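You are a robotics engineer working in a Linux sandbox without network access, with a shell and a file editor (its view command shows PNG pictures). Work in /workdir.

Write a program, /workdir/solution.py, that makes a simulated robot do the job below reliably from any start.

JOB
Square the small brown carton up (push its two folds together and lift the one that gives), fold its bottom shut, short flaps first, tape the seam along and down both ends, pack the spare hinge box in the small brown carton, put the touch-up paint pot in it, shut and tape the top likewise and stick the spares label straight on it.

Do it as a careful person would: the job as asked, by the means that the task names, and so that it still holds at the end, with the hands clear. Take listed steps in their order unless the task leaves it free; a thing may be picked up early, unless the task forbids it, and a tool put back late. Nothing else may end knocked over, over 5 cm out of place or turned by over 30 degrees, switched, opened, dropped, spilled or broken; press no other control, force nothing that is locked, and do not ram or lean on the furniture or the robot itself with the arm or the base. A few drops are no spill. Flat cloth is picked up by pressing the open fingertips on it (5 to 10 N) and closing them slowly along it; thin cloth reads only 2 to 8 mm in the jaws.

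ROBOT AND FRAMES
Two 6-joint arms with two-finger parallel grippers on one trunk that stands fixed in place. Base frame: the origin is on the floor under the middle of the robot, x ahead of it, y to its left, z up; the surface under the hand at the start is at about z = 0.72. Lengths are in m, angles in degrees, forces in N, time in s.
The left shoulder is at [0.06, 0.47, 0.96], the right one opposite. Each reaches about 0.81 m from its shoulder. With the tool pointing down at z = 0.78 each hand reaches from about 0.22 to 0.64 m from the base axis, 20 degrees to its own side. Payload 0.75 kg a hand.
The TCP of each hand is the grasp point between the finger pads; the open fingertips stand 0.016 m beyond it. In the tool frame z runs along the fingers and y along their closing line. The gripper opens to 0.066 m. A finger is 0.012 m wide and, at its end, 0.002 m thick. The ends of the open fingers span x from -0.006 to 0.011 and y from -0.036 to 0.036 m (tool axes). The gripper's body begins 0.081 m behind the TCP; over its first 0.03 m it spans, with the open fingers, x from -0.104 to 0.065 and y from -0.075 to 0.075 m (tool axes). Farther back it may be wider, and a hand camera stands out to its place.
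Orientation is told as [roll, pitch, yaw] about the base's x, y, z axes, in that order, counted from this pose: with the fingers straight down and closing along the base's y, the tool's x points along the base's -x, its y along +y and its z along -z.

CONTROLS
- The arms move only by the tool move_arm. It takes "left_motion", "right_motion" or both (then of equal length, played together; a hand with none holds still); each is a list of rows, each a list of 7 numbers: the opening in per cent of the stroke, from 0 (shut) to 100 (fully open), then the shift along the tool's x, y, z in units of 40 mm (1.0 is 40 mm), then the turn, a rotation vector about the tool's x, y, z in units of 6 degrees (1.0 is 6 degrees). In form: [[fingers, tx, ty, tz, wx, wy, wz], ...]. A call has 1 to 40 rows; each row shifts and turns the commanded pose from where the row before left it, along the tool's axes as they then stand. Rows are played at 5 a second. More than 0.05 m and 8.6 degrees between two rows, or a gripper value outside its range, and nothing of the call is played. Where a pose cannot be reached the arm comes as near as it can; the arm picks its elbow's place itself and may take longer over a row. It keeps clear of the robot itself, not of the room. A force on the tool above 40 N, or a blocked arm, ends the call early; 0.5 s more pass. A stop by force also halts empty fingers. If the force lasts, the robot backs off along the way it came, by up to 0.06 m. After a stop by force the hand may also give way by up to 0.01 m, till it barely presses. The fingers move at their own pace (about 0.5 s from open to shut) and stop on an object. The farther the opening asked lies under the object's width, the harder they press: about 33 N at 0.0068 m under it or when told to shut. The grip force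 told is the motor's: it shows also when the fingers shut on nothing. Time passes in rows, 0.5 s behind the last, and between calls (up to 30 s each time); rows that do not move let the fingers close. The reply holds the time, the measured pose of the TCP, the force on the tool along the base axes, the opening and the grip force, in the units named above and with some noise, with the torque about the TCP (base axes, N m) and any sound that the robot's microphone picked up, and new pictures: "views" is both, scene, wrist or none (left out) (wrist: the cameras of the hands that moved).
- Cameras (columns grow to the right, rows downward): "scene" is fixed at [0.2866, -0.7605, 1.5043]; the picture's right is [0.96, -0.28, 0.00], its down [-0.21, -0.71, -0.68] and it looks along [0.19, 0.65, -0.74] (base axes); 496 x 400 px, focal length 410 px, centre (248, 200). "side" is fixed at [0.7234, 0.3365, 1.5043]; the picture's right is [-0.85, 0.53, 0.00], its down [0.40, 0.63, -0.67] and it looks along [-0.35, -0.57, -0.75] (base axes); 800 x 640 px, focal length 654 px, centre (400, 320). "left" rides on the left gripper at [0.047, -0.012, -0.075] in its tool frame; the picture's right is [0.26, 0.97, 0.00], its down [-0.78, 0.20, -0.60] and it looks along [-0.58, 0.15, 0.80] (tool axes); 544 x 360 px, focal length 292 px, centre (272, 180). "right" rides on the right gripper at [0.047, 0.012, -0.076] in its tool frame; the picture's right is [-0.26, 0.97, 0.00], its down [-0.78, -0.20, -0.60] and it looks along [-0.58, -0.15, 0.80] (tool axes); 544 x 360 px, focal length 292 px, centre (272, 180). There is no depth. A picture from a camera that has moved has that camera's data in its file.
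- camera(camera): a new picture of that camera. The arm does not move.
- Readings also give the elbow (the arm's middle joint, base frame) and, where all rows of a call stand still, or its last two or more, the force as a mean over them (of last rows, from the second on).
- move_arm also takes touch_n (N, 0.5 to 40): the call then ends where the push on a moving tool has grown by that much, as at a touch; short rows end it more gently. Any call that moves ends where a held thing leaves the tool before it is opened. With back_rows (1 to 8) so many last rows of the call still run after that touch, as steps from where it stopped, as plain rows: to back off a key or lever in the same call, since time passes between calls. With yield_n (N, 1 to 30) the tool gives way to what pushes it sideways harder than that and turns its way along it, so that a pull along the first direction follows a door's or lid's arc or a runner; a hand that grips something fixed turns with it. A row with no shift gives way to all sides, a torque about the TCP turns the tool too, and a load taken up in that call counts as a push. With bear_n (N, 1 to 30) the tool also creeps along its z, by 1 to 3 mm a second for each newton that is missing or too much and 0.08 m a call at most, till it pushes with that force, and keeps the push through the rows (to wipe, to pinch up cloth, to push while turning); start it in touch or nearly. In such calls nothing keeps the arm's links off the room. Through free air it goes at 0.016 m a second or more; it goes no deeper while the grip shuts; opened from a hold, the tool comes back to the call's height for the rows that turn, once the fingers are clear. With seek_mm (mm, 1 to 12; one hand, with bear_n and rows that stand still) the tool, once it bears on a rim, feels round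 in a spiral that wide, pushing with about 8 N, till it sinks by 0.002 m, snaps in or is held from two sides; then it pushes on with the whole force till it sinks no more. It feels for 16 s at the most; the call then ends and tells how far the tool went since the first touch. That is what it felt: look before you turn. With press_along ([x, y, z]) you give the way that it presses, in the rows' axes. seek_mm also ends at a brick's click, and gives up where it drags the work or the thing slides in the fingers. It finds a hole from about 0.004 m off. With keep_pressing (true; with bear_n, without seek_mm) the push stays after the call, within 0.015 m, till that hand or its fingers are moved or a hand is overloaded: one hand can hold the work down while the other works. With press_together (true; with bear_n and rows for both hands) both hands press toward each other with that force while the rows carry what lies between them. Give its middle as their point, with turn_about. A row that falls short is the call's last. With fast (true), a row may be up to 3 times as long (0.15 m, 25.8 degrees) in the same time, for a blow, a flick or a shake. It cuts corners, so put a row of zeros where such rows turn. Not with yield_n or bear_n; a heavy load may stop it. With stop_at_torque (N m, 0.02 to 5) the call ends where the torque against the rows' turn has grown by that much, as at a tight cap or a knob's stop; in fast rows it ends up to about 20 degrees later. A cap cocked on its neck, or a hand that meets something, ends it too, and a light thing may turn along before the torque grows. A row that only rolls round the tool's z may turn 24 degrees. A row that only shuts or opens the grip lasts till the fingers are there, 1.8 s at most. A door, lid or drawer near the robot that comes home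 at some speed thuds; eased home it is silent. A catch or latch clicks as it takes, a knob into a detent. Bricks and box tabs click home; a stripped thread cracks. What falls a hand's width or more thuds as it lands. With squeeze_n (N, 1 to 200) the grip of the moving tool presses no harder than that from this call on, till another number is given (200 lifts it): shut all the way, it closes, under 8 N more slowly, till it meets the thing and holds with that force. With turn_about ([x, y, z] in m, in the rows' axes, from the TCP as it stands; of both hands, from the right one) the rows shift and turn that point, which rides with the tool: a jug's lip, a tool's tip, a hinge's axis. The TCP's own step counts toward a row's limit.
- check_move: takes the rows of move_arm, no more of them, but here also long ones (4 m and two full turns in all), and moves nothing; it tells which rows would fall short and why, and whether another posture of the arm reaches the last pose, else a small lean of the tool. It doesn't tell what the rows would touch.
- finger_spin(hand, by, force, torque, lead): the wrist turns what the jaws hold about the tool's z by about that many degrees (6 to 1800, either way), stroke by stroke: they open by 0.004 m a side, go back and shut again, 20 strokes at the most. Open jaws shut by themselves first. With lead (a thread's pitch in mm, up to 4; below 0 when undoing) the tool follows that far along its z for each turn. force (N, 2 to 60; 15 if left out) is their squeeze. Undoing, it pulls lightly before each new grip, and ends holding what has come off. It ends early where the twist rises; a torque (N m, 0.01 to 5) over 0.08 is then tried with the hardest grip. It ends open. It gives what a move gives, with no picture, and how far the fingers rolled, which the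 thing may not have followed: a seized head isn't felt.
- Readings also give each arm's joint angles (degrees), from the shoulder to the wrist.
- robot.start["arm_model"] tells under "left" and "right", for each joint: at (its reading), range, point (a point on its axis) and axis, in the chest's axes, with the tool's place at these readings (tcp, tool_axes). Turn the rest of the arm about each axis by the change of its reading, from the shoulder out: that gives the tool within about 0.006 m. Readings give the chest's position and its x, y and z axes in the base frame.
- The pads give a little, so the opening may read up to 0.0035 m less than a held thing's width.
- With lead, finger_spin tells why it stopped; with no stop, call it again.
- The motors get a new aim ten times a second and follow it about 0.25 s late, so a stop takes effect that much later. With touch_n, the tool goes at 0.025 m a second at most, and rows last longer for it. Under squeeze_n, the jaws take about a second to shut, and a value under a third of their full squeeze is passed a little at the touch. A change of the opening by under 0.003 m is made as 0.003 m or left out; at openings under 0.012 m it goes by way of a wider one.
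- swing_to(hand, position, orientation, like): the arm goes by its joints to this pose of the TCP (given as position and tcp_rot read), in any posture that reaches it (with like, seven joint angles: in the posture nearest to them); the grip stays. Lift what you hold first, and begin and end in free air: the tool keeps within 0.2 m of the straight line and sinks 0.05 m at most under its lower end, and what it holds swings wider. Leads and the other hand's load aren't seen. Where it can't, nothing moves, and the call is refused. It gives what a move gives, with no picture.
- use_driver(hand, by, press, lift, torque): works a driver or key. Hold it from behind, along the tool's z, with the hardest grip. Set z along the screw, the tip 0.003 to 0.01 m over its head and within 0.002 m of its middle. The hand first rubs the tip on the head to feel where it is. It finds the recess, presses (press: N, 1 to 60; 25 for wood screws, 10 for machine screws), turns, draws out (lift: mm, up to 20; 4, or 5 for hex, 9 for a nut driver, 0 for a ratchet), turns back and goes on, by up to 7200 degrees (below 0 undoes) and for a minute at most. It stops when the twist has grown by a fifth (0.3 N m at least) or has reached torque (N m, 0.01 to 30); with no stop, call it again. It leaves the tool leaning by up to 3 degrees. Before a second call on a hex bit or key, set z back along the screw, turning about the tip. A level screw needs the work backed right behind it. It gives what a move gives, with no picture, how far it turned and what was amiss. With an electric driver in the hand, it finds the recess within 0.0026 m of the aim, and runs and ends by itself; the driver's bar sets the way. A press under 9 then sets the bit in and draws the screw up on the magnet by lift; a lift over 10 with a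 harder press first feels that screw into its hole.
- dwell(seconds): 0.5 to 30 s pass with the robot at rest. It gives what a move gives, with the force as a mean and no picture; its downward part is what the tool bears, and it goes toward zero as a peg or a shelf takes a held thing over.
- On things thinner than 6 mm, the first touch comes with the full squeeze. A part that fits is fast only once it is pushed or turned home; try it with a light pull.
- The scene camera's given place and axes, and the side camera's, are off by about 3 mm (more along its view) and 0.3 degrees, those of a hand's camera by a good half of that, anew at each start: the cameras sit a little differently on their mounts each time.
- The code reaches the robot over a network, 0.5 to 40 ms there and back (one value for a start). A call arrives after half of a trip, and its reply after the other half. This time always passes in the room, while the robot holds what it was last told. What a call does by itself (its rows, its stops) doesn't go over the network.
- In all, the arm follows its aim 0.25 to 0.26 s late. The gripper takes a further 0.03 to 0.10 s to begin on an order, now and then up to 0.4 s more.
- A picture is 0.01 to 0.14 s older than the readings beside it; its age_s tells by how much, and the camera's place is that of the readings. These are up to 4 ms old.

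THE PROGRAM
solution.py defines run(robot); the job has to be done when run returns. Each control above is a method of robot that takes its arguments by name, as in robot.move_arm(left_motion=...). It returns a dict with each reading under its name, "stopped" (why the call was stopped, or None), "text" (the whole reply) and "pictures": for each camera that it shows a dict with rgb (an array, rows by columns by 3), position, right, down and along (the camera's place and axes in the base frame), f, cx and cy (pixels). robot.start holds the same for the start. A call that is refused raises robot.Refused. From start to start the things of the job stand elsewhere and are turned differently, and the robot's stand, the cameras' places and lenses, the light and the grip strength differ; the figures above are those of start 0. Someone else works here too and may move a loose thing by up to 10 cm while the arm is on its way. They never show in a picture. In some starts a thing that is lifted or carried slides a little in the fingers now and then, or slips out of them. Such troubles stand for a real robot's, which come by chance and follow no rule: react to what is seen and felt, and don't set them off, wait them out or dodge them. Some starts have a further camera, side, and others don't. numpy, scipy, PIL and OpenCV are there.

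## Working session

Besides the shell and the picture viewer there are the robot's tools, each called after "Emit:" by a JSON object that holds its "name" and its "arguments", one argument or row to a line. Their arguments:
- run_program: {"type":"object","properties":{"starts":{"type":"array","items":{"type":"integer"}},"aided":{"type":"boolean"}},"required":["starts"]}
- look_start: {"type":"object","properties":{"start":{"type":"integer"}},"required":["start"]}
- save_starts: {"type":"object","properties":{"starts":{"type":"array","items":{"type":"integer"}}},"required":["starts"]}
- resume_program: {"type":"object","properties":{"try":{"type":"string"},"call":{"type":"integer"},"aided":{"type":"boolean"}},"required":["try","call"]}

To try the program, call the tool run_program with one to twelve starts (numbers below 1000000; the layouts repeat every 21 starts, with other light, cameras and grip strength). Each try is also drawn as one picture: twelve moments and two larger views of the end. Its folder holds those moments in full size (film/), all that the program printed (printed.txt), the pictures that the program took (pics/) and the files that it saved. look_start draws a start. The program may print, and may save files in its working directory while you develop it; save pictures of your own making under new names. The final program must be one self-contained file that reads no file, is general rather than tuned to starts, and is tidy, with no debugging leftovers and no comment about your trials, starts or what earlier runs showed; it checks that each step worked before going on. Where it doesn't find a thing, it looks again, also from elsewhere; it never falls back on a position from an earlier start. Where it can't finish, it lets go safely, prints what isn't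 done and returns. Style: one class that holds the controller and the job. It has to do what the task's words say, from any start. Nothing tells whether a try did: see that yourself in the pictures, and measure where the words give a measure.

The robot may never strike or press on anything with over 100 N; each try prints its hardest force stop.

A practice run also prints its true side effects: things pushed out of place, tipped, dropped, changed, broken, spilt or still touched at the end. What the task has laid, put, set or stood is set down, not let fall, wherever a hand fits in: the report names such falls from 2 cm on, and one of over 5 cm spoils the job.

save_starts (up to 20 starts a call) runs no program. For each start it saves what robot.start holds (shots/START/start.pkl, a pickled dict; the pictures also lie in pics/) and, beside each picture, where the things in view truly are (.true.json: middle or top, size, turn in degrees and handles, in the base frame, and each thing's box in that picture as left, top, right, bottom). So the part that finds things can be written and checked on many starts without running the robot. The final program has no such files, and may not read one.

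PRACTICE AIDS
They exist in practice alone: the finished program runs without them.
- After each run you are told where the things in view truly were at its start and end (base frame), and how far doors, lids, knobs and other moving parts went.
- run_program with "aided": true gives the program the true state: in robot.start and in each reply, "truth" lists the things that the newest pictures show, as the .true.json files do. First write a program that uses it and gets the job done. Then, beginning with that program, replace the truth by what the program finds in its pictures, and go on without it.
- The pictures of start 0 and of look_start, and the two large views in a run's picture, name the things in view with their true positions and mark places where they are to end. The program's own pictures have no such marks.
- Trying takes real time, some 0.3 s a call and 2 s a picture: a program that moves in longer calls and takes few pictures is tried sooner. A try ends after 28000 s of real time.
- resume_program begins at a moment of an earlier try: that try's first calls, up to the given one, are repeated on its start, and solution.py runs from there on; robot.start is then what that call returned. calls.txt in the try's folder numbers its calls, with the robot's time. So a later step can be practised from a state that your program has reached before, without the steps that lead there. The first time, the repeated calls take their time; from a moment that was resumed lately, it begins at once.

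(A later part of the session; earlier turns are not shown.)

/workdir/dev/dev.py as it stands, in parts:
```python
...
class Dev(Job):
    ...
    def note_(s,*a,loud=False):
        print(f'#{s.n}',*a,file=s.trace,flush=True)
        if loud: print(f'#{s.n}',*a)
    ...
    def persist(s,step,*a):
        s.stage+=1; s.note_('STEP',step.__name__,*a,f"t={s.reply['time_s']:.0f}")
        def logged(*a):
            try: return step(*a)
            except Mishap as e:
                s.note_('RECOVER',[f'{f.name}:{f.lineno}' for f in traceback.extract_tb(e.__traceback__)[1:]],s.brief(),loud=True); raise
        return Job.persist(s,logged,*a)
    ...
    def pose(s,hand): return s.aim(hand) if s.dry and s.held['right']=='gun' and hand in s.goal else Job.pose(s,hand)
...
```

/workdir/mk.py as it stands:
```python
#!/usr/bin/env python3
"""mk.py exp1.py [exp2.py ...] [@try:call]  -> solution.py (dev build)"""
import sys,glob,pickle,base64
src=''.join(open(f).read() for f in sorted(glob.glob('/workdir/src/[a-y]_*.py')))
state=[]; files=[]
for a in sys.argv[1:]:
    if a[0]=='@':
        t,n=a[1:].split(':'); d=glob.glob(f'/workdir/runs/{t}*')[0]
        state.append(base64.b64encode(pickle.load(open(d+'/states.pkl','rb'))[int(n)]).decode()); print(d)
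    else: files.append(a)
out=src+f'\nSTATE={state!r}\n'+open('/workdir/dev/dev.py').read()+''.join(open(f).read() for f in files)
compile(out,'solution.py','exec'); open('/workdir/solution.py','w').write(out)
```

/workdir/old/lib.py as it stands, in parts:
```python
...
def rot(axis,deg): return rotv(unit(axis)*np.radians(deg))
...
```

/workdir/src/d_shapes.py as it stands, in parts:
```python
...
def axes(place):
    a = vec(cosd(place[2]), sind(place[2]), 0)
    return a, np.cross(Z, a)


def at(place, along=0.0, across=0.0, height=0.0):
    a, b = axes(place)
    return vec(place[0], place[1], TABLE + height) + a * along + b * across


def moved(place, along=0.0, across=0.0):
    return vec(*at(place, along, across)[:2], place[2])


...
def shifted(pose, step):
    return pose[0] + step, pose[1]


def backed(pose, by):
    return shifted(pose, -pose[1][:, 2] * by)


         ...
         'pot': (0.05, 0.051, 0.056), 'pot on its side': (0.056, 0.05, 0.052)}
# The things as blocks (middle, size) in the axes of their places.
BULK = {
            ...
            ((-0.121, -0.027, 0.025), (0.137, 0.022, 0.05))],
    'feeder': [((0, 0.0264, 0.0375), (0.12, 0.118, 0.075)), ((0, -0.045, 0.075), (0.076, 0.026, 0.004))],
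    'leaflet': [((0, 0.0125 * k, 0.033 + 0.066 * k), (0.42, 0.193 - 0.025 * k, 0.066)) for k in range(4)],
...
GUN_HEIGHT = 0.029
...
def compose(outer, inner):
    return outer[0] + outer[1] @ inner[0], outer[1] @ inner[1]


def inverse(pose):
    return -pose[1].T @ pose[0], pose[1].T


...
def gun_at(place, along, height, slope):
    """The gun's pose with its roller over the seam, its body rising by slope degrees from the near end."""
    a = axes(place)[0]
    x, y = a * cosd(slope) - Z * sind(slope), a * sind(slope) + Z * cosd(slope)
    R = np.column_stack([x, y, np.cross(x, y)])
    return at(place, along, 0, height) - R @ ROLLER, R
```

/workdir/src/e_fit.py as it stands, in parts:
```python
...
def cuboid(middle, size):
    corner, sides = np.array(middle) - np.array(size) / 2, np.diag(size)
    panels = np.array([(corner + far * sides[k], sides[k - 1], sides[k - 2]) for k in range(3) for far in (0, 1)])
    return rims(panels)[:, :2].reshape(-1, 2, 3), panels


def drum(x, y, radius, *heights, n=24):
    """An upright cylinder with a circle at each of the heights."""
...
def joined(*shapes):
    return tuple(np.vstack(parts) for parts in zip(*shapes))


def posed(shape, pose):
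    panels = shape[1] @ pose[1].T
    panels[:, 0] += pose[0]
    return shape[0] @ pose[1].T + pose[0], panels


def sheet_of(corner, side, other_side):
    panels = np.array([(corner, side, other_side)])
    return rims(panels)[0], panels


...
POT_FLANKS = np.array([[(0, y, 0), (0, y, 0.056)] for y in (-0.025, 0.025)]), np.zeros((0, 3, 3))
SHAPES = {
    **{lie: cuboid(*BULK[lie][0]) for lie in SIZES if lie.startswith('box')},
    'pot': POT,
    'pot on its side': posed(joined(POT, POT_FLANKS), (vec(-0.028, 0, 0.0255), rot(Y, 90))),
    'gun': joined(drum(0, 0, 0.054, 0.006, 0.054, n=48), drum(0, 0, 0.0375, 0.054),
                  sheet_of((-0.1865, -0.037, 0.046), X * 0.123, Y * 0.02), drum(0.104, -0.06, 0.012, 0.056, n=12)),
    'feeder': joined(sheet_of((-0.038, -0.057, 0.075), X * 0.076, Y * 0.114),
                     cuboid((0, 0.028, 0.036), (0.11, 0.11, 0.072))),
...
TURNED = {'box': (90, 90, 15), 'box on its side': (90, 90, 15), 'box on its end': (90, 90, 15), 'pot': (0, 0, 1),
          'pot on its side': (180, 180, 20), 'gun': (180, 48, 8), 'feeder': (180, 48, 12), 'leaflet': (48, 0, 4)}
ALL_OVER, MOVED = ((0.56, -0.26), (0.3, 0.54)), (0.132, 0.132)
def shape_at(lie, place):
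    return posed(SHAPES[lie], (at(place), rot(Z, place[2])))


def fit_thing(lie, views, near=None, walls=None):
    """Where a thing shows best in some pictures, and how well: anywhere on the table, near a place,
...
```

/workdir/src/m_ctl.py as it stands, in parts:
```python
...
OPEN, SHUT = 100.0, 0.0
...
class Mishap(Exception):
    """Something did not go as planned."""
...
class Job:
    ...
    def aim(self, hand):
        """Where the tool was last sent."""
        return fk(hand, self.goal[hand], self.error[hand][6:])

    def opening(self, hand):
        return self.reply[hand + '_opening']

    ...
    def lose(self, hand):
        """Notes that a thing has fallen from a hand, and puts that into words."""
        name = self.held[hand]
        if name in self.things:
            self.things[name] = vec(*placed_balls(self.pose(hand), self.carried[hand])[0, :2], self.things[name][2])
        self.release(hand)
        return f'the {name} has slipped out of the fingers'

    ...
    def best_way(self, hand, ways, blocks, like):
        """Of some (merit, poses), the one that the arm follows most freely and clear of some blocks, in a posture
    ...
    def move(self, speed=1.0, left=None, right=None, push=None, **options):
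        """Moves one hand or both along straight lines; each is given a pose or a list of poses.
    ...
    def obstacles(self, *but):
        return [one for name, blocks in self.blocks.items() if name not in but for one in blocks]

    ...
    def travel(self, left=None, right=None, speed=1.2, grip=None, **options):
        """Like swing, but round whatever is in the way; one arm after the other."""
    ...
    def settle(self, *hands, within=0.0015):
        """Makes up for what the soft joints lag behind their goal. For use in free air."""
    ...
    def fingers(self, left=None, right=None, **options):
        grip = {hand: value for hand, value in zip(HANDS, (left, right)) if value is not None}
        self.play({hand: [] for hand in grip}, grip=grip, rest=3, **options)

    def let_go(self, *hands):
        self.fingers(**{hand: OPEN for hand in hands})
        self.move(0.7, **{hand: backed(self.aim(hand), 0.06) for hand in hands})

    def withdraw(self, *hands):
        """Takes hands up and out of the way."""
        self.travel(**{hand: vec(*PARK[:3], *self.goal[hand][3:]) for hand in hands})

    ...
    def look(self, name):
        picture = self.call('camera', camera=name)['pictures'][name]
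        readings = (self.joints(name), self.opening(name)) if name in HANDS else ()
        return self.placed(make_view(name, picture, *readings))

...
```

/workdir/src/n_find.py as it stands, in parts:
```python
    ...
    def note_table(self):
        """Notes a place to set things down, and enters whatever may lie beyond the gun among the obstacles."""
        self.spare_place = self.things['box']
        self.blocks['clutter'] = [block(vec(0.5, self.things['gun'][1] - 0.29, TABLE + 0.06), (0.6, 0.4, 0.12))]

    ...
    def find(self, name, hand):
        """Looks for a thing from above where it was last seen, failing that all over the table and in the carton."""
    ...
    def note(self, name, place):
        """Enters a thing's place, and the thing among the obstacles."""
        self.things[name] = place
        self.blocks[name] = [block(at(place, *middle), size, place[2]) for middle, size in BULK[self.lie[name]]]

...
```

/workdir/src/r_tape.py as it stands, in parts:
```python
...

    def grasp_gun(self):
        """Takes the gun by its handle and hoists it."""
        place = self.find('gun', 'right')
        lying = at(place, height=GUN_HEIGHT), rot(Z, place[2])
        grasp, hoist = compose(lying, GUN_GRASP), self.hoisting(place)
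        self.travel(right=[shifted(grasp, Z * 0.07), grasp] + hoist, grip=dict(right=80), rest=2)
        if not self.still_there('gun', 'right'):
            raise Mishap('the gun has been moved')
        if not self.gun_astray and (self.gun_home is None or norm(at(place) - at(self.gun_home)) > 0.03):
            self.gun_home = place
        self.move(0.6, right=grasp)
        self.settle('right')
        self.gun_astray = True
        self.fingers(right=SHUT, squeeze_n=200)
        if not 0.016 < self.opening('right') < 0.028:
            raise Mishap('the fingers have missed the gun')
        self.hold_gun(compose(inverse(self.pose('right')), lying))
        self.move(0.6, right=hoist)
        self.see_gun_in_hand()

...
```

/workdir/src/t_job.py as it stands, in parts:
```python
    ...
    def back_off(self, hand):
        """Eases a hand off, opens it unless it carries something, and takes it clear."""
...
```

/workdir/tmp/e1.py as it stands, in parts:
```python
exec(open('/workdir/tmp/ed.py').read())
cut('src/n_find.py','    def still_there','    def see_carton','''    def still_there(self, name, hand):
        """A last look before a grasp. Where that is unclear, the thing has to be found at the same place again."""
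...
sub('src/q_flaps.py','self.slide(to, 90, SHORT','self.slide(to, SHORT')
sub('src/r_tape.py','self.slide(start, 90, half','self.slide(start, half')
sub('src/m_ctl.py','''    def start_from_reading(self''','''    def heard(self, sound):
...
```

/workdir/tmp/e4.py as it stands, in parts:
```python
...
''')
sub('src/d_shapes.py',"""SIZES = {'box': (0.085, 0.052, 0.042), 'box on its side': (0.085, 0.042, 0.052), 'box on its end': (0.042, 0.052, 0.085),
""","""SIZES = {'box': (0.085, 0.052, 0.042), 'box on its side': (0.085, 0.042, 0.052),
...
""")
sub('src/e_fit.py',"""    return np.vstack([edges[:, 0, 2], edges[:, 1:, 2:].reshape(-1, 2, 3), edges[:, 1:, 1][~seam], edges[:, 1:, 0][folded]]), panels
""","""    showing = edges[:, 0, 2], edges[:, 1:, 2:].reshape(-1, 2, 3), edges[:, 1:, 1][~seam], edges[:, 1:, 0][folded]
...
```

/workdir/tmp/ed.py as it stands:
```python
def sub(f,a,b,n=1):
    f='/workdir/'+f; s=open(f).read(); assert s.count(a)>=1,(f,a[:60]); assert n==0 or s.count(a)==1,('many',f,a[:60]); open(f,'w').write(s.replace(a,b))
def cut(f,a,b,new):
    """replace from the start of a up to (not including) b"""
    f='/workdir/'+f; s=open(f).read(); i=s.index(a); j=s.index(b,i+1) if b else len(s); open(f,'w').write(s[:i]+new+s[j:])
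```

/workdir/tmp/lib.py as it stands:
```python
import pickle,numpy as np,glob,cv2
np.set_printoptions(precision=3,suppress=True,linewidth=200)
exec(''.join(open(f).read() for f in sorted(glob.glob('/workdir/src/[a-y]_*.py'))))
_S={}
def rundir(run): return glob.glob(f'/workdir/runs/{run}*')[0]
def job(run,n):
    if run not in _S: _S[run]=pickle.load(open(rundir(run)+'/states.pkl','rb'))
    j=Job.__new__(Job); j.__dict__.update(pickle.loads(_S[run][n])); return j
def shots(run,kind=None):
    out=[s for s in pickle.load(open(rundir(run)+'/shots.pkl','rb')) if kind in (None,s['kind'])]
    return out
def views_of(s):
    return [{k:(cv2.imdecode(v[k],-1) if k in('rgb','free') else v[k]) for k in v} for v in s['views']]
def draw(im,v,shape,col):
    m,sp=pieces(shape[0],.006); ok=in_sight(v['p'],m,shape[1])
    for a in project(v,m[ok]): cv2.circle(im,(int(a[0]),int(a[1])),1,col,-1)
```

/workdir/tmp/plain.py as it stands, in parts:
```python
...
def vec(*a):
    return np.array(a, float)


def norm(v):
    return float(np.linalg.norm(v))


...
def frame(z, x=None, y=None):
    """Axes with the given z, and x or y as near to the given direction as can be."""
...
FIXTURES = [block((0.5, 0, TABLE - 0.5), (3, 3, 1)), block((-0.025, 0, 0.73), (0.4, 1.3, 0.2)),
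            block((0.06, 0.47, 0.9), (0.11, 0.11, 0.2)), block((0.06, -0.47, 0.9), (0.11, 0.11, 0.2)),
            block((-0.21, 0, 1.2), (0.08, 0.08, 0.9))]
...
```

```bash
cd /workdir && cat > tmp/e.py <<'E'
exec(open('/workdir/tmp/ed.py').read())
sub('src/d_shapes.py',"""# The things as blocks (middle""","""# The gun may also come to rest on edge: how steeply it then rises from its handle's end, how high its roll's
# middle is, and whether its hub faces left (1) or right (-1).
ON_EDGE = {'gun on its roll': (22, 0.054, 1), 'gun on its roller': (7, 0.059, -1)}
# The things as blocks (middle""")
sub('src/d_shapes.py',"""    'feeder': [((0, 0.0264""","""    **{lie: [((0.02, 0, 0.08), (0.16, 0.058, 0.16)), ((-0.12, 0, 0.03), (0.14, 0.04, 0.06))] for lie in ON_EDGE},
    'feeder': [((0, 0.0264""")
sub('src/e_fit.py',"""SHAPES = {
""","""ROLL = joined(drum(0, 0, 0.054, 0.006, 0.054, n=48), drum(0, 0, 0.0375, 0.054))
WHOLE_GUN = joined(ROLL, cuboid((-0.125, -0.027, 0.029), (0.123, 0.02, 0.033)),
                   cuboid((0.104, -0.06, 0.03), (0.02, 0.02, 0.05)))
SHAPES = {
""")
sub('src/e_fit.py',"""    'gun': joined(drum(0, 0, 0.054, 0.006, 0.054, n=48), drum(0, 0, 0.0375, 0.054),
                  sheet_of((-0.1865, -0.037, 0.046), X * 0.123, Y * 0.02), drum(0.104, -0.06, 0.012, 0.056, n=12)),
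""","""    'gun': joined(ROLL, sheet_of((-0.1865, -0.037, 0.046), X * 0.123, Y * 0.02), drum(0.104, -0.06, 0.012, 0.056, n=12)),
    **{lie: posed(WHOLE_GUN, (vec(0, -side * GUN_HEIGHT, height), rot(Y, -rise) @ rot(X, -90 * side)))
       for lie, (rise, height, side) in ON_EDGE.items()},
""")
sub('src/e_fit.py',"""'feeder': (180, 48, 12), 'leaflet': (48, 0, 4)}""","""'feeder': (180, 48, 12), 'leaflet': (48, 0, 4),
          **{lie: (180, 180, 8) for lie in ON_EDGE}}""")
E
python3 tmp/e.py; cat > tmp/g2.py <<'E'
exec(open('/workdir/tmp/lib.py').read())
import time
S=shots('103_start70038','gun')
ims=[]
for s in S[:4]:
    V=views_of(s); near=s['state']['things']['gun'] if len(V)==3 else None
    F={}
    for lie in SHAPES:
        if lie.startswith('gun'):
            t=time.time(); F[lie]=fit_thing(lie,V,near); print(s['n'],lie,F[lie],round(time.time()-t,1))
    if s['n']==554:
        lie=max(F,key=lambda l:F[l][1])
        for v in V:
            im=v['rgb'].copy(); draw(im,v,shape_at(lie,F[lie][0]),(0,255,0)); ims.append(cv2.resize(im,(816,540)))
ims.append(ims[0]*0)
cv2.imwrite('/workdir/tmp/m.png',np.vstack([np.hstack(ims[i:i+2]) for i in range(0,4,2)])[...,::-1])
E
python3 tmp/g2.py
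```

```text
181 gun (array([ 0.47 , -0.531,  0.333]), np.float64(0.3676594749630322)) 0.5
181 gun on its roll (array([  0.556,  -0.568, 158.667]), np.float64(0.06340358542102567)) 0.5
181 gun on its roller (array([ 0.473, -0.566, -3.667]), np.float64(0.06793359979511694)) 0.5
420 gun (array([ 0.476, -0.529,  0.333]), np.float64(0.4136152149892932)) 0.8
420 gun on its roll (array([ 0.481, -0.56 ,  1.333]), np.float64(0.061973417704070416)) 0.7
420 gun on its roller (array([ 0.475, -0.565, -4.667]), np.float64(0.06839969089064979)) 0.5
554 gun (array([  0.625,  -0.314, -11.667]), np.float64(0.043203098664339225)) 0.6
554 gun on its roll (array([ 0.445, -0.5  , 76.333]), np.float64(0.16835671060626078)) 0.5
554 gun on its roller (array([   0.447,   -0.502, -103.667]), np.float64(0.09882654573049385)) 0.6
567 gun (array([  0.553,   0.104, -27.333]), np.float64(0.041858303860275795)) 19.5
567 gun on its roll (array([ 0.446, -0.498, 76.333]), np.float64(0.1666522165630863)) 16.6
567 gun on its roller (array([   0.445,   -0.5  , -102.667]), np.float64(0.10685136642415431)) 10.4
```

View /workdir/tmp/m.png

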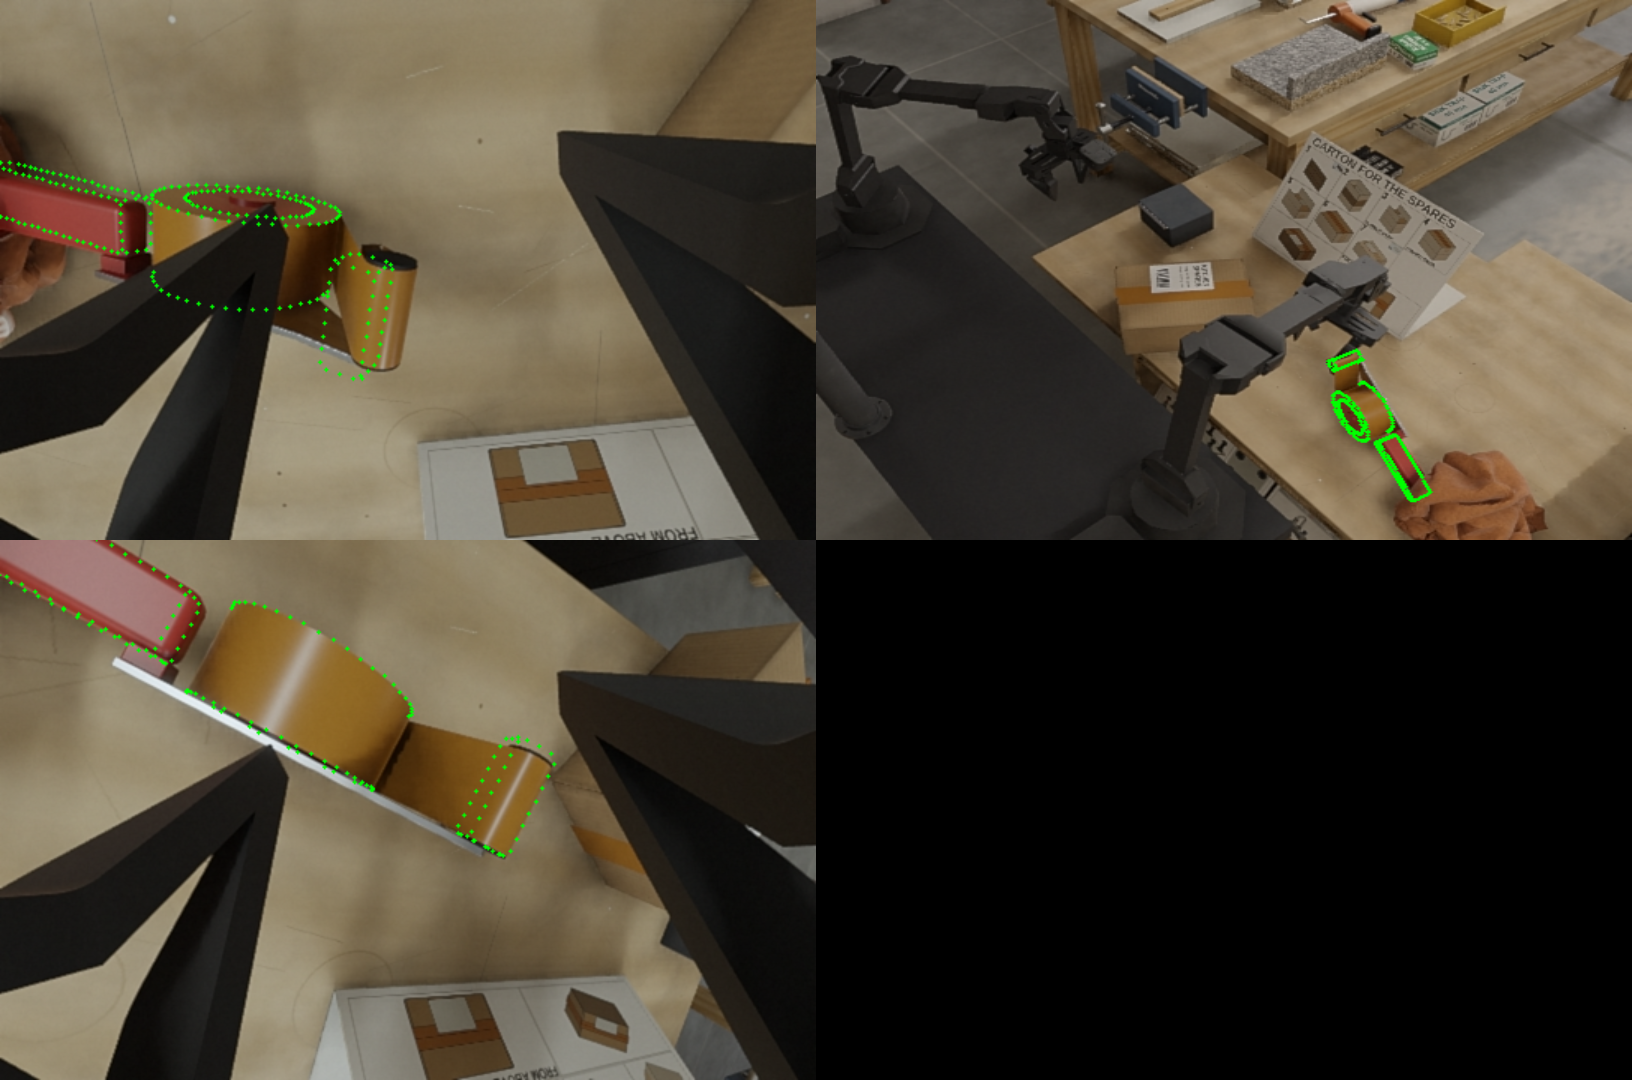

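```bash
cd /workdir && cat > tmp/g3.py <<'E'
exec(open('/workdir/tmp/lib.py').read())
S=shots('103_start70038','gun')
H=cuboid((-0.125, -0.027, 0.029), (0.123, 0.02, 0.033)); Rr=cuboid((0.104, -0.06, 0.03), (0.02, 0.02, 0.05))
H2=cuboid((-0.125, -0.027, 0.029), (0.127, 0.018, 0.032))
P=sheet_of((-0.075,-0.04,0.0015),X*0.17,Y*0.04)
for s in (S[2],S[4]):
  V=views_of(s); near=s['state']['things']['gun']
  for nm,sh in dict(all=joined(ROLL,H,Rr),noroller=joined(ROLL,H),h2=joined(ROLL,H2),roll=ROLL,plate=joined(ROLL,H,P)).items():
    out=[]
    for rise in (7,14,18,22):
        SHAPES['gun on its roll']=posed(sh,(vec(0,-GUN_HEIGHT,.054),rot(Y,-rise)@rot(X,-90)))
        x,q=fit_thing('gun on its roll',V,near); out.append(f'{(x*(1000,1000,1)).round()} {q:.2f}')
    print(nm,*out)
E
python3 tmp/g3.py
```

```text
all [ 445. -498.   77.] 0.17 [ 445. -500.   76.] 0.22 [ 445. -500.   76.] 0.21 [ 445. -500.   76.] 0.17
noroller [ 445. -498.   77.] 0.19 [ 445. -500.   76.] 0.26 [ 445. -500.   76.] 0.27 [ 445. -498.   76.] 0.21
h2 [ 445. -498.   78.] 0.20 [ 445. -502.   76.] 0.27 [ 445. -501.   76.] 0.26 [ 445. -499.   76.] 0.22
roll [ 445. -499.   76.] 0.30 [ 445. -499.   76.] 0.30 [ 445. -501.   77.] 0.30 [ 445. -499.   76.] 0.30
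plate [ 447. -497.   77.] 0.20 [ 447. -499.   76.] 0.25 [ 445. -503.   76.] 0.23 [ 447. -497.   76.] 0.20
all [ 445. -500.   77.] 0.16 [ 445. -500.   76.] 0.19 [ 445. -500.   76.] 0.19 [ 445. -500.   76.] 0.15
noroller [ 445. -500.   77.] 0.19 [ 445. -500.   76.] 0.23 [ 445. -500.   76.] 0.24 [ 445. -498.   76.] 0.19
h2 [ 445. -500.   78.] 0.18 [ 445. -497.   77.] 0.24 [ 445. -501.   76.] 0.25 [ 445. -501.   76.] 0.20
roll [ 445. -501.   76.] 0.28 [ 445. -499.   76.] 0.27 [ 445. -501.   76.] 0.28 [ 445. -499.   77.] 0.28
plate [ 445. -502.   77.] 0.20 [ 447. -497.   76.] 0.24 [ 445. -502.   76.] 0.24 [ 447. -497.   76.] 0.20
```

```bash
cd /workdir && cat > tmp/e.py <<'E'
exec(open('/workdir/tmp/ed.py').read())
sub('src/d_shapes.py',"(22, 0.054, 1)","(19, 0.054, 1)")
sub('src/e_fit.py',"""WHOLE_GUN = joined(ROLL, cuboid((-0.125, -0.027, 0.029), (0.123, 0.02, 0.033)),
                   cuboid((0.104, -0.06, 0.03), (0.02, 0.02, 0.05)))
""","")
sub('src/e_fit.py',"""    'gun': joined(ROLL, sheet_of((-0.1865, -0.037, 0.046), X * 0.123, Y * 0.02), drum(0.104, -0.06, 0.012, 0.056, n=12)),
    **{lie: posed(WHOLE_GUN, (vec(0,""","""    'gun': joined(ROLL, sheet_of((-0.1865, -0.037, 0.046), X * 0.123, Y * 0.02),
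                  drum(0.104, -0.06, 0.012, 0.056, n=12)),
    **{lie: posed(joined(ROLL, cuboid((-0.125, -0.027, GUN_HEIGHT), (0.127, 0.018, 0.032))),
                  (vec(0,""")
sub('src/n_find.py',"""        \"\"\"Notes a place to set things down, and enters whatever may lie beyond the gun among the obstacles.\"\"\"
        self.spare_place = self.things['box']
""","""        \"\"\"Notes places to set things down, and enters whatever may lie beyond the gun among the obstacles.\"\"\"
        self.spare_place, self.gun_home = self.things['box'], self.things['gun']
""")
sub('src/r_tape.py',"""(self.gun_home is None or norm(at(place) - at(self.gun_home)) > 0.03):""","""norm(at(place) - at(self.gun_home)) > 0.03:""")
sub('src/r_tape.py',"""    def grasp_gun(self):
        \"\"\"Takes the gun by its handle and hoists it.\"\"\"
        place = self.find('gun', 'right')
""","""    def lay_gun_flat(self):
        \"\"\"Takes a gun that stands on edge by its roll, carries it to its place and leans it over onto its plate.\"\"\"
        rise, height, side = ON_EDGE[self.lie['gun']]
        home = moved(self.gun_home + (0, 0, side * rise), 0, side * (height + GUN_HEIGHT))
        stops = [(self.things['gun'], up, 0) for up in (0.1, 0.04, 0, 0.12)]
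        stops += [(home, 0.12, 0)] + [(home, 0, lean) for lean in (0, 25, 50)]

        def holding(place, up, lean, facing):
            a, foot = axes(place)[0], at(place, 0, -side * GUN_HEIGHT)
            R = rot(a, side * lean)
            return foot + R @ (at(place, -0.026, 0, height + 0.035 + up) - foot), R @ frame(-Z, x=a * facing)

        ways = [(facing, [holding(*stop, facing) for stop in stops]) for facing in (1, -1)]
        q, way = self.best_way('right', ways, FIXTURES + self.obstacles('gun'), self.goal['right'])
        self.travel(right=q, grip=dict(right=OPEN))
        self.move(0.5, right=way[1])
        self.settle('right')
        self.move(0.3, right=way[2])
        if self.pose('right')[0][2] > way[2][0][2] + 0.009:
            raise Mishap('the fingers have come down on something')
        self.fingers(right=SHUT, squeeze_n=200)
        if self.opening('right') < 0.04:
            raise Mishap('the fingers have missed the gun')
        self.move(0.5, right=way[3:])
        self.let_go('right')
        self.note('gun', self.gun_home)
        place = self.find('gun', 'right')
        if self.lie['gun'] in ON_EDGE:
            raise Mishap('the gun still stands on edge')
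        return place

    def grasp_gun(self):
        \"\"\"Takes the gun by its handle and hoists it.\"\"\"
        place = self.find('gun', 'right')
        if self.lie['gun'] in ON_EDGE:
            place = self.lay_gun_flat()
""")
E
python3 tmp/e.py; grep -n "STEP\|RECOVER" runs/103_start70038/trace.txt | head -20; cat > dev/e63.py <<'E'
def experiment(c):
    c.persist(c.tidy_gun)
    c.withdraw('right')
E
./mk.py dev/e63.py @103_start70038:549; sed -n '545,553p' runs/103_start70038/calls.txt | cut -c1-120
```

```text
12:#25 STEP square_up t=27
74:#89 STEP stand_up t=181
104:#112 STEP shut_and_tape t=236
243:#246 STEP turn_over t=474
292:#292 STEP pack box t=576
314:#319 STEP pack pot t=623
337:#347 STEP shut_and_tape t=670
459:#469 RECOVER ['shut_and_tape:2045', 'put_back:1885', 'travel:1123', 'take_route:1110', 'play:2395', 'play:998', 'take_stop:827'] C[338 -161 772] 145 t90 w88
483:#487 STEP stick_label t=904
538:#549 STEP tidy_gun t=1008
548:#567 RECOVER ['tidy_gun:1896', 'grasp_gun:1833', 'find:1303'] C[336 -164 772] 145 t90 w88
565:#594 RECOVER ['tidy_gun:1896', 'grasp_gun:1833', 'find:1303'] C[336 -164 772] 145 t90 w88
582:#621 RECOVER ['tidy_gun:1896', 'grasp_gun:1833', 'find:1303'] C[336 -164 772] 145 t90 w88
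599:#648 RECOVER ['tidy_gun:1896', 'grasp_gun:1833', 'find:1303'] C[336 -164 772] 145 t90 w88
616:#675 RECOVER ['tidy_gun:1896', 'grasp_gun:1833', 'find:1303'] C[336 -164 772] 145 t90 w88
633:#702 RECOVER ['tidy_gun:1896', 'grasp_gun:1833', 'find:1303'] C[336 -164 772] 145 t90 w88
/workdir/runs/103_start70038
545 1005.4 s move_arm
546 1008.1 s move_arm
547 1008.1 s camera
548 1008.1 s camera
549 1008.2 s camera
550 1012.1 s move_arm
551 1012.2 s camera
552 1012.2 s camera
553 1014.1 s move_arm
```

Emit:
{"name": "resume_program", "arguments": {
  "try": "103_start70038",
  "call": 549,
  "aided": true
}}

```text
start 70038: the program ran to its end; ended at 1079 s after 39 calls; force stops 0; side effects: none; picture: runs/104_start70038/film.png
truly, at the start (base frame, m): small brown carton middle [0.468, -0.068, 0.722], turned -88.0 degrees; spare hinge box middle [0.443, -0.416, 0.741], turned -30.0 degrees; small brown carton inside top [0.423, -0.069, 0.808], turned -88.0 degrees; touch-up paint pot middle [0.592, -0.429, 0.748], turned -98.0 degrees; spares label middle [0.524, 0.15, 0.795], turned -95.0 degrees; small brown carton left bottom flap middle [0.377, -0.035, 0.729], turned to 0.0 degrees (shut 90.0, open 0.0); small brown carton front bottom flap middle [0.374, -0.071, 0.722], turned to 0.0 degrees (shut 90.0, open 0.0); small brown carton left wall middle [0.467, -0.032, 0.729], turned to 2.0 degrees (shut 90.0, open 0.0); label feeder middle [0.55, 0.148, 0.757], turned -95.0 degrees; red tape gun middle [0.434, -0.54, 0.749], turned 1.0 degrees; small brown carton left top flap middle [0.557, -0.03, 0.729], turned to 0.0 degrees (shut 90.0, open 0.0); small brown carton back wall middle [0.473, -0.237, 0.732], turned to 178.0 degrees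 (shut 90.0, open 0.0); small brown carton back bottom flap middle [0.379, -0.24, 0.732], turned to 0.0 degrees (shut 90.0, open 0.0); small brown carton front top flap middle [0.562, -0.065, 0.722], turned to 0.0 degrees (shut 90.0, open 0.0); small brown carton right top flap middle [0.564, -0.27, 0.725], turned to -0.0 degrees (shut 90.0, open 0.0); small brown carton back top flap middle [0.567, -0.234, 0.732], turned to 0.0 degrees (shut 90.0, open 0.0)
truly, at the end (base frame, m): small brown carton middle [0.336, -0.164, 0.772], turned 145.0 degrees; spare hinge box middle [0.362, -0.123, 0.744], turned -125.0 degrees; small brown carton inside top [0.386, -0.093, 0.728], turned 145.0 degrees; touch-up paint pot middle [0.409, -0.054, 0.751], turned -89.0 degrees; spares label middle [0.406, -0.055, 0.825], turned -125.0 degrees; small brown carton right top flap middle [0.319, -0.045, 0.815], turned to 95.8 degrees (shut 90.0, open 0.0); small brown carton back top flap middle [0.405, -0.053, 0.823], turned to 90.4 degrees (shut 90.0, open 0.0); small brown carton right wall middle [0.283, -0.021, 0.772], turned to 87.8 degrees (shut 90.0, open 0.0); small brown carton back wall middle [0.43, -0.018, 0.772], turned to 92.2 degrees (shut 90.0, open 0.0); small brown carton front top flap middle [0.361, -0.129, 0.823], turned to 90.2 degrees (shut 90.0, open 0.0); small brown carton left top flap middle [0.447, -0.137, 0.817], turned to 93.0 degrees (shut 90.0, open 0.0); small brown carton back bottom flap middle [0.405, -0.053, 0.722], turned to 90.0 degrees (shut 90.0, open 0.0); label feeder middle [0.55, 0.148, 0.757], turned -95.0 degrees; small brown carton front bottom flap middle [0.361, -0.129, 0.722], turned to 90.0 degrees (shut 90.0, open 0.0); small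 brown carton left wall middle [0.483, -0.161, 0.772], turned to 87.8 degrees (shut 90.0, open 0.0); small brown carton left bottom flap middle [0.447, -0.137, 0.727], turned to 92.4 degrees (shut 90.0, open 0.0)
truly, parts that move: small brown carton left bottom flap turns from 90 (shut) to 0 (open) degrees: 0 at the start, -0.8 to 159.9 on the way, 92.4 at the end; small brown carton front bottom flap turns from 90 (shut) to 0 (open) degrees: 0 at the start, -4.8 to 90.5 on the way, 90 at the end; small brown carton left wall turns from 90 (shut) to 0 (open) degrees: 2 at the start, 2 to 135 on the way, 87.8 at the end; small brown carton left top flap turns from 90 (shut) to 0 (open) degrees: 0 at the start, 0 to 155.1 on the way, 93 at the end; small brown carton back wall turns from 90 (shut) to 0 (open) degrees: 178 at the start, 45 to 178 on the way, 92.2 at the end; small brown carton back bottom flap turns from 90 (shut) to 0 (open) degrees: 0 at the start, -2.7 to 90.5 on the way, 90 at the end; small brown carton front top flap turns from 90 (shut) to 0 (open) degrees: 0 at the start, -1.7 to 90.4 on the way, 90.2 at the end; small brown carton right top flap turns from 90 (shut) to 0 (open) degrees: -0 at the start, -0 to 157.2 on the way, 95.8 at the end
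#554 thing grasp_gun:1874 find:1311 gun on its roll 3 5 24 13 err[10 -2 -1] t90
```

```bash
cd /workdir && cut -c1-150 runs/104_start70038/trace.txt | sed 's/C\[.*\] 145 t90 w88//' | cut -c1-110; ls runs/104_start70038 runs/104_start70038/film
```

```text
#549 STEP tidy_gun t=1008
#550 find:1310   R[0 1 -1][-8 -1 -3] [383 -91 -35][90 96 90 93] label[-2 43 0] inhand[-166 70 239] y-125.0 t0
#553 find:1310   R[-1 -2 -1][-12 2 -1] [383 -91 -35][90 96 90 93] label[-2 43 0] inhand[-165 70 239] y-125.0 t
#554 thing grasp_gun:1874 find:1311 gun on its roll 3 5 24 13 err[10 -2 -1] t90
#555 lay_gun_flat:1855   R[1 0 -1][9 0 -1] [383 -91 -35][90 96 90 93] label[-2 43 0] inhand[-165 70 239] y-125
#556 lay_gun_flat:1856   R[0 -1 -1][2 -1 4] [383 -91 -35][90 96 90 93] label[-2 43 0] inhand[-165 70 239] y-12
#557 lay_gun_flat:1857   R[-1 -1 -3][7 -1 -2] [383 -91 -35][90 96 90 93] label[-2 43 0] inhand[-165 70 239] y-
#558 lay_gun_flat:1857   R[0 0 1][7 -2 -4] [383 -91 -35][90 96 90 93] label[-2 43 0] inhand[-165 70 239] y-125
#559 lay_gun_flat:1857   R[1 0 2][-7 1 -1] [383 -91 -35][90 96 90 93] label[-2 43 0] inhand[-165 70 239] y-125
#560 lay_gun_flat:1858   R[0 0 1][1 -1 4] [383 -91 -35][90 96 90 93] label[-2 43 0] inhand[-165 70 239] y-125.
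#561 lay_gun_flat:1861   R[0 0 1][3 -1 8] [383 -91 -35][90 96 90 93] label[-2 43 0] inhand[-165 70 239] y-125.
#562 lay_gun_flat:1864   R[-1 1 0][-8 1 -2] [383 -91 -35][90 96 90 93] label[-2 43 0] inhand[-165 70 238] y-12
#563 lay_gun_flat:1864   R[-1 1 1][-8 3 -1] [383 -91 -35][90 96 90 93] label[-2 43 0] inhand[-165 70 238] y-12
#564 lay_gun_flat:1865   R[0 0 3][-9 4 2] [383 -91 -35][90 96 90 93] label[-2 43 0] inhand[-165 70 238] y-125.
#565 lay_gun_flat:1865   R[1 0 1][-8 5 2] [383 -91 -35][90 96 90 93] label[-2 43 0] inhand[-165 70 238] y-125.
#566 find:1310   R[-1 -3 1][9 -3 1] [383 -91 -35][90 96 90 93] label[-2 43 0] inhand[-165 69 238] y-125.0 t0
#569 find:1310   R[-1 -1 2][-13 6 -3] [383 -91 -35][90 96 90 93] label[-2 43 0] inhand[-165 69 238] y-125.0 t0
#570 thing lay_gun_flat:1867 find:1311 gun 3 37 7 10 err[1 0 -1] t0
#571 grasp_gun:1879   R[0 0 1][5 -3 -6] [383 -91 -35][90 96 90 93] label[-2 43 0] inhand[-165 70 237] y-125.0 
#572 still gun 0.44 [1 0 -1]
#573 grasp_gun:1884   R[-1 -1 1][-3 3 4] [383 -91 -35][90 96 90 93] label[-2 43 0] inhand[-165 70 237] y-125.0
#574 grasp_gun:1885   R[-1 -2 -1][-4 1 5] [383 -91 -35][90 96 90 93] label[-2 43 0] inhand[-165 70 237] y-125.
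#575 grasp_gun:1885   R[0 1 -1][-3 0 0] [383 -91 -35][90 96 90 93] label[-2 43 0] inhand[-165 70 237] y-125.0 
#576 grasp_gun:1887   R[1 1 0][-4 2 1] [383 -91 -35][90 96 90 93] label[-2 43 0] inhand[-165 70 237] y-125.0 t
#578 grasp_gun:1891   R[3 -1 5][3 -1 -11] [383 -91 -35][90 96 90 93] roller[436 -279 61] GAM50 m[441 -276 99] 
#582 gun in hand [-80 -27 -10] 50.5 true [-82 -28 -8] 50.5 roller err [-3 -1 1]
#583 put_back:1928   R[2 -2 5][-6 3 -5] [383 -91 -35][90 96 90 93] roller[431 -275 60] GAM51 m[429 -276 63] F0
#584 put_back:1929   R[3 -1 6][2 0 2] [383 -91 -35][90 96 90 93] roller[444 -294 -77] GAM45 m[440 -296 -91] F0
#585 put_back:1932   R[-1 0 0][-6 2 4] [383 -91 -35][90 96 90 93] label[-2 43 0] inhand[-165 70 237] y-125.0 t
#586 put_back:1933   R[0 0 0][-3 2 4] [383 -91 -35][90 96 90 93] label[-2 43 0] inhand[-165 70 237] y-125.0 t0
#587 put_back:1934   R[-1 -1 1][5 -3 -6] [383 -91 -35][90 96 90 93] label[-2 43 0] inhand[-165 70 237] y-125.0
#588 withdraw:1163   R[-1 -2 4][2 0 -3] [383 -91 -35][90 96 90 93] label[-2 43 0] inhand[-165 70 237] y-125.0 
runs/104_start70038:
calls.txt
film
film.png
pics
printed.txt
shots.pkl
solution.py
states.pkl
trace.txt

runs/104_start70038/film:
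00_0s.png
01_66s.png
02_100s.png
03_145s.png
04_213s.png
05_304s.png
06_420s.png
07_582s.png
08_802s.png
09_943s.png
10_1011s.png
11_1079s.png
```

View /workdir/runs/104_start70038/film.png

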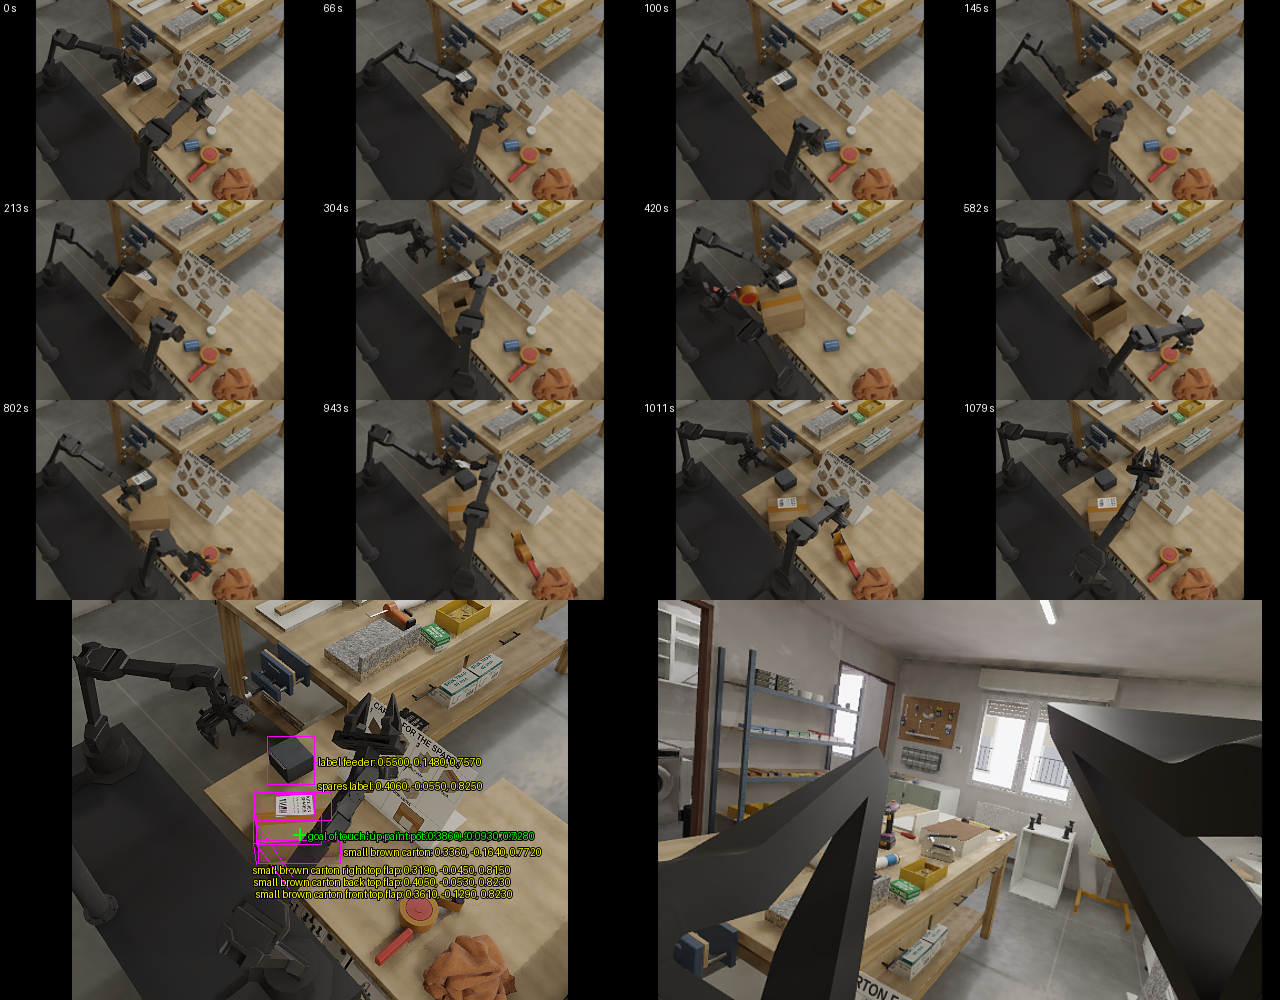

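```bash
cd /workdir && cat > dev/e64.py <<'E'
def experiment(c):
    first=True
    for hd,slope,roll,h in [(0,7,0,.075),(15,10,12,.09),(-10,30,0,.09),(10,7,35,.1),(0,7,-8,.075)]:
        if not first: c.persist(c.grasp_gun)
        first=False
        p,R=gun_at(vec(.54,-.43,hd),0,h,slope)
        R=rot(R[:,0],-roll)@R
        pose=compose((p,R),inverse(c.in_hand))
        c.travel(right=[shifted(pose,Z*.1),pose],speed=.8); c.move(.5,right=pose,rest=2)
        c.lose('right'); c.fingers(right=OPEN); c.move(.7,right=backed(c.aim('right'),.06)); c.back_off('right')
        c.look('scene'); g=c.T['red tape gun']; c.note_('DROP',hd,slope,roll,g['centre'],g['yaw'],g['tilt'],loud=True)
        c.persist(c.tidy_gun)
        c.look('scene'); g=c.T['red tape gun']; c.note_('BACK',g['centre'],g['yaw'],g['tilt'],loud=True)
E
./mk.py dev/e64.py @104_start70038:582
```

```text
/workdir/runs/104_start70038
```

Emit:
{"name": "resume_program", "arguments": {
  "try": "104_start70038",
  "call": 582,
  "aided": true
}}

```text
start 70038: the program ran to its end; ended at 1070 s after 2 calls; force stops 1, the hardest at 46 N; side effects: none; picture: runs/105_start70038/film.png
truly, at the start (base frame, m): small brown carton middle [0.468, -0.068, 0.722], turned -88.0 degrees; spare hinge box middle [0.443, -0.416, 0.741], turned -30.0 degrees; small brown carton inside top [0.423, -0.069, 0.808], turned -88.0 degrees; touch-up paint pot middle [0.592, -0.429, 0.748], turned -98.0 degrees; spares label middle [0.524, 0.15, 0.795], turned -95.0 degrees; small brown carton left bottom flap middle [0.377, -0.035, 0.729], turned to 0.0 degrees (shut 90.0, open 0.0); small brown carton front bottom flap middle [0.374, -0.071, 0.722], turned to 0.0 degrees (shut 90.0,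 open 0.0); small brown carton left wall middle [0.467, -0.032, 0.729], turned to 2.0 degrees (shut 90.0, open 0.0); label feeder middle [0.55, 0.148, 0.757], turned -95.0 degrees; red tape gun middle [0.434, -0.54, 0.749], turned 1.0 degrees; small brown carton left top flap middle [0.557, -0.03, 0.729], turned to 0.0 degrees (shut 90.0, open 0.0); small brown carton back wall middle [0.473, -0.237, 0.732], turned to 178.0 degrees (shut 90.0, open 0.0); small brown carton back bottom flap middle [0.379, -0.24, 0.732], turned to 0.0 degrees (shut 90.0, open 0.0); small brown carton front top flap middle [0.562, -0.065, 0.722], turned to 0.0 degrees (shut 90.0, open 0.0); small brown carton right top flap middle [0.564, -0.27, 0.725], turned to -0.0 degrees (shut 90.0, open 0.0); small brown carton back top flap middle [0.567, -0.234, 0.732], turned to 0.0 degrees (shut 90.0, open 0.0)
truly, at the end (base frame, m): small brown carton middle [0.336, -0.164, 0.772], turned 145.0 degrees; spares label middle [0.406, -0.055, 0.825], turned -125.0 degrees; red tape gun middle [0.427, -0.582, 0.749], turned 6.0 degrees; small brown carton right top flap middle [0.319, -0.045, 0.815], turned to 95.8 degrees (shut 90.0, open 0.0); small brown carton left wall middle [0.483, -0.161, 0.772], turned to 87.8 degrees (shut 90.0, open 0.0); small brown carton front top flap middle [0.361, -0.129, 0.823], turned to 90.2 degrees (shut 90.0, open 0.0); small brown carton left top flap middle [0.447, -0.137, 0.817], turned to 93.0 degrees (shut 90.0, open 0.0); small brown carton back top flap middle [0.405, -0.053, 0.823], turned to 90.4 degrees (shut 90.0, open 0.0); small brown carton right wall middle [0.283, -0.021, 0.772], turned to 87.8 degrees (shut 90.0, open 0.0); small brown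 carton back wall middle [0.43, -0.018, 0.772], turned to 92.2 degrees (shut 90.0, open 0.0); orange t-shirt middle [0.428, -0.748, 0.762], its own corners (two of the hem, then the upper outer ends) [[0.332, -0.756, 0.722], [0.438, -0.729, 0.722], [0.348, -0.878, 0.732], [0.356, -0.689, 0.721]], the middle of its top edge [0.537, -0.78, 0.725], 12% lying open; label feeder middle [0.55, 0.148, 0.757], turned -95.0 degrees; carton leaflet middle [0.746, -0.192, 0.853], turned -90.0 degrees
truly, parts that move: small brown carton left bottom flap turns from 90 (shut) to 0 (open) degrees: 0 at the start, 0 to 0 on the way, 0 at the end; small brown carton front bottom flap turns from 90 (shut) to 0 (open) degrees: 0 at the start, 0 to 0 on the way, 0 at the end; small brown carton left wall turns from 90 (shut) to 0 (open) degrees: 2 at the start, 2 to 87.8 on the way, 87.8 at the end; small brown carton left top flap turns from 90 (shut) to 0 (open) degrees: 0 at the start, 0 to 93 on the way, 93 at the end; small brown carton back wall turns from 90 (shut) to 0 (open) degrees: 178 at the start, 92.2 to 178 on the way, 92.2 at the end; small brown carton back bottom flap turns from 90 (shut) to 0 (open) degrees: 0 at the start, 0 to 0 on the way, 0 at the end; small brown carton front top flap turns from 90 (shut) to 0 (open) degrees: 0 at the start, 0 to 90.2 on the way, 90.2 at the end; small brown carton right top flap turns from 90 (shut) to 0 (open) degrees: -0 at the start, -0 to 95.8 on the way, 95.8 at the end
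#584 STOP experiment:2558 stopped in row 8 (right hand): the force on the tool passed its limit at 46 N (the reading
ERROR ['experiment:2558', 'move:1026', 'play:2438', 'play:1007', 'take_stop:836'] Mishap('stopped in row 8 (right hand): the force on the tool passed its limit at 46 N (the readings are from after the stop); the commanded pose is now the measured one')
```

```bash
cd /workdir && cat runs/105_start70038/trace.txt | cut -c1-200; sed -i 's/\[(0,7,0,.075).*\]:/[(0,7,0,.15),(15,10,12,.15),(-10,30,0,.13),(10,7,35,.15),(0,7,20,.12),(30,20,50,.15)]:/; s/vec(.54,-.43,hd)/vec(.54,-.38,hd)/' dev/e64.py; ./mk.py dev/e64.py @104_start70038:582
```

```text
#583 experiment:2558 C[336 -164 772] 145 t90 w88  R[-1 1 -90][4 -3 2] [383 -91 -35][90 96 90 93] roller[398 -275 -151] GAM65 m[319 -183 -10] F9.5 Z43.2/-0 B10 label[-2 43 0] inhand[-166 70 237] y-125.
#584 STOP experiment:2558 stopped in row 8 (right hand): the force on the tool passed its limit at 46 N (the reading
#584 experiment:2558 C[336 -164 772] 145 t90 w88  R[-2 1 -55][-3 -2 4] [383 -91 -35][90 96 90 93] roller[397 -274 -150] GAM65 m[321 -183 -69] F4.5 Z20.5/-0 B10 label[-2 43 0] inhand[-166 70 237] y-125
/workdir/runs/104_start70038
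```

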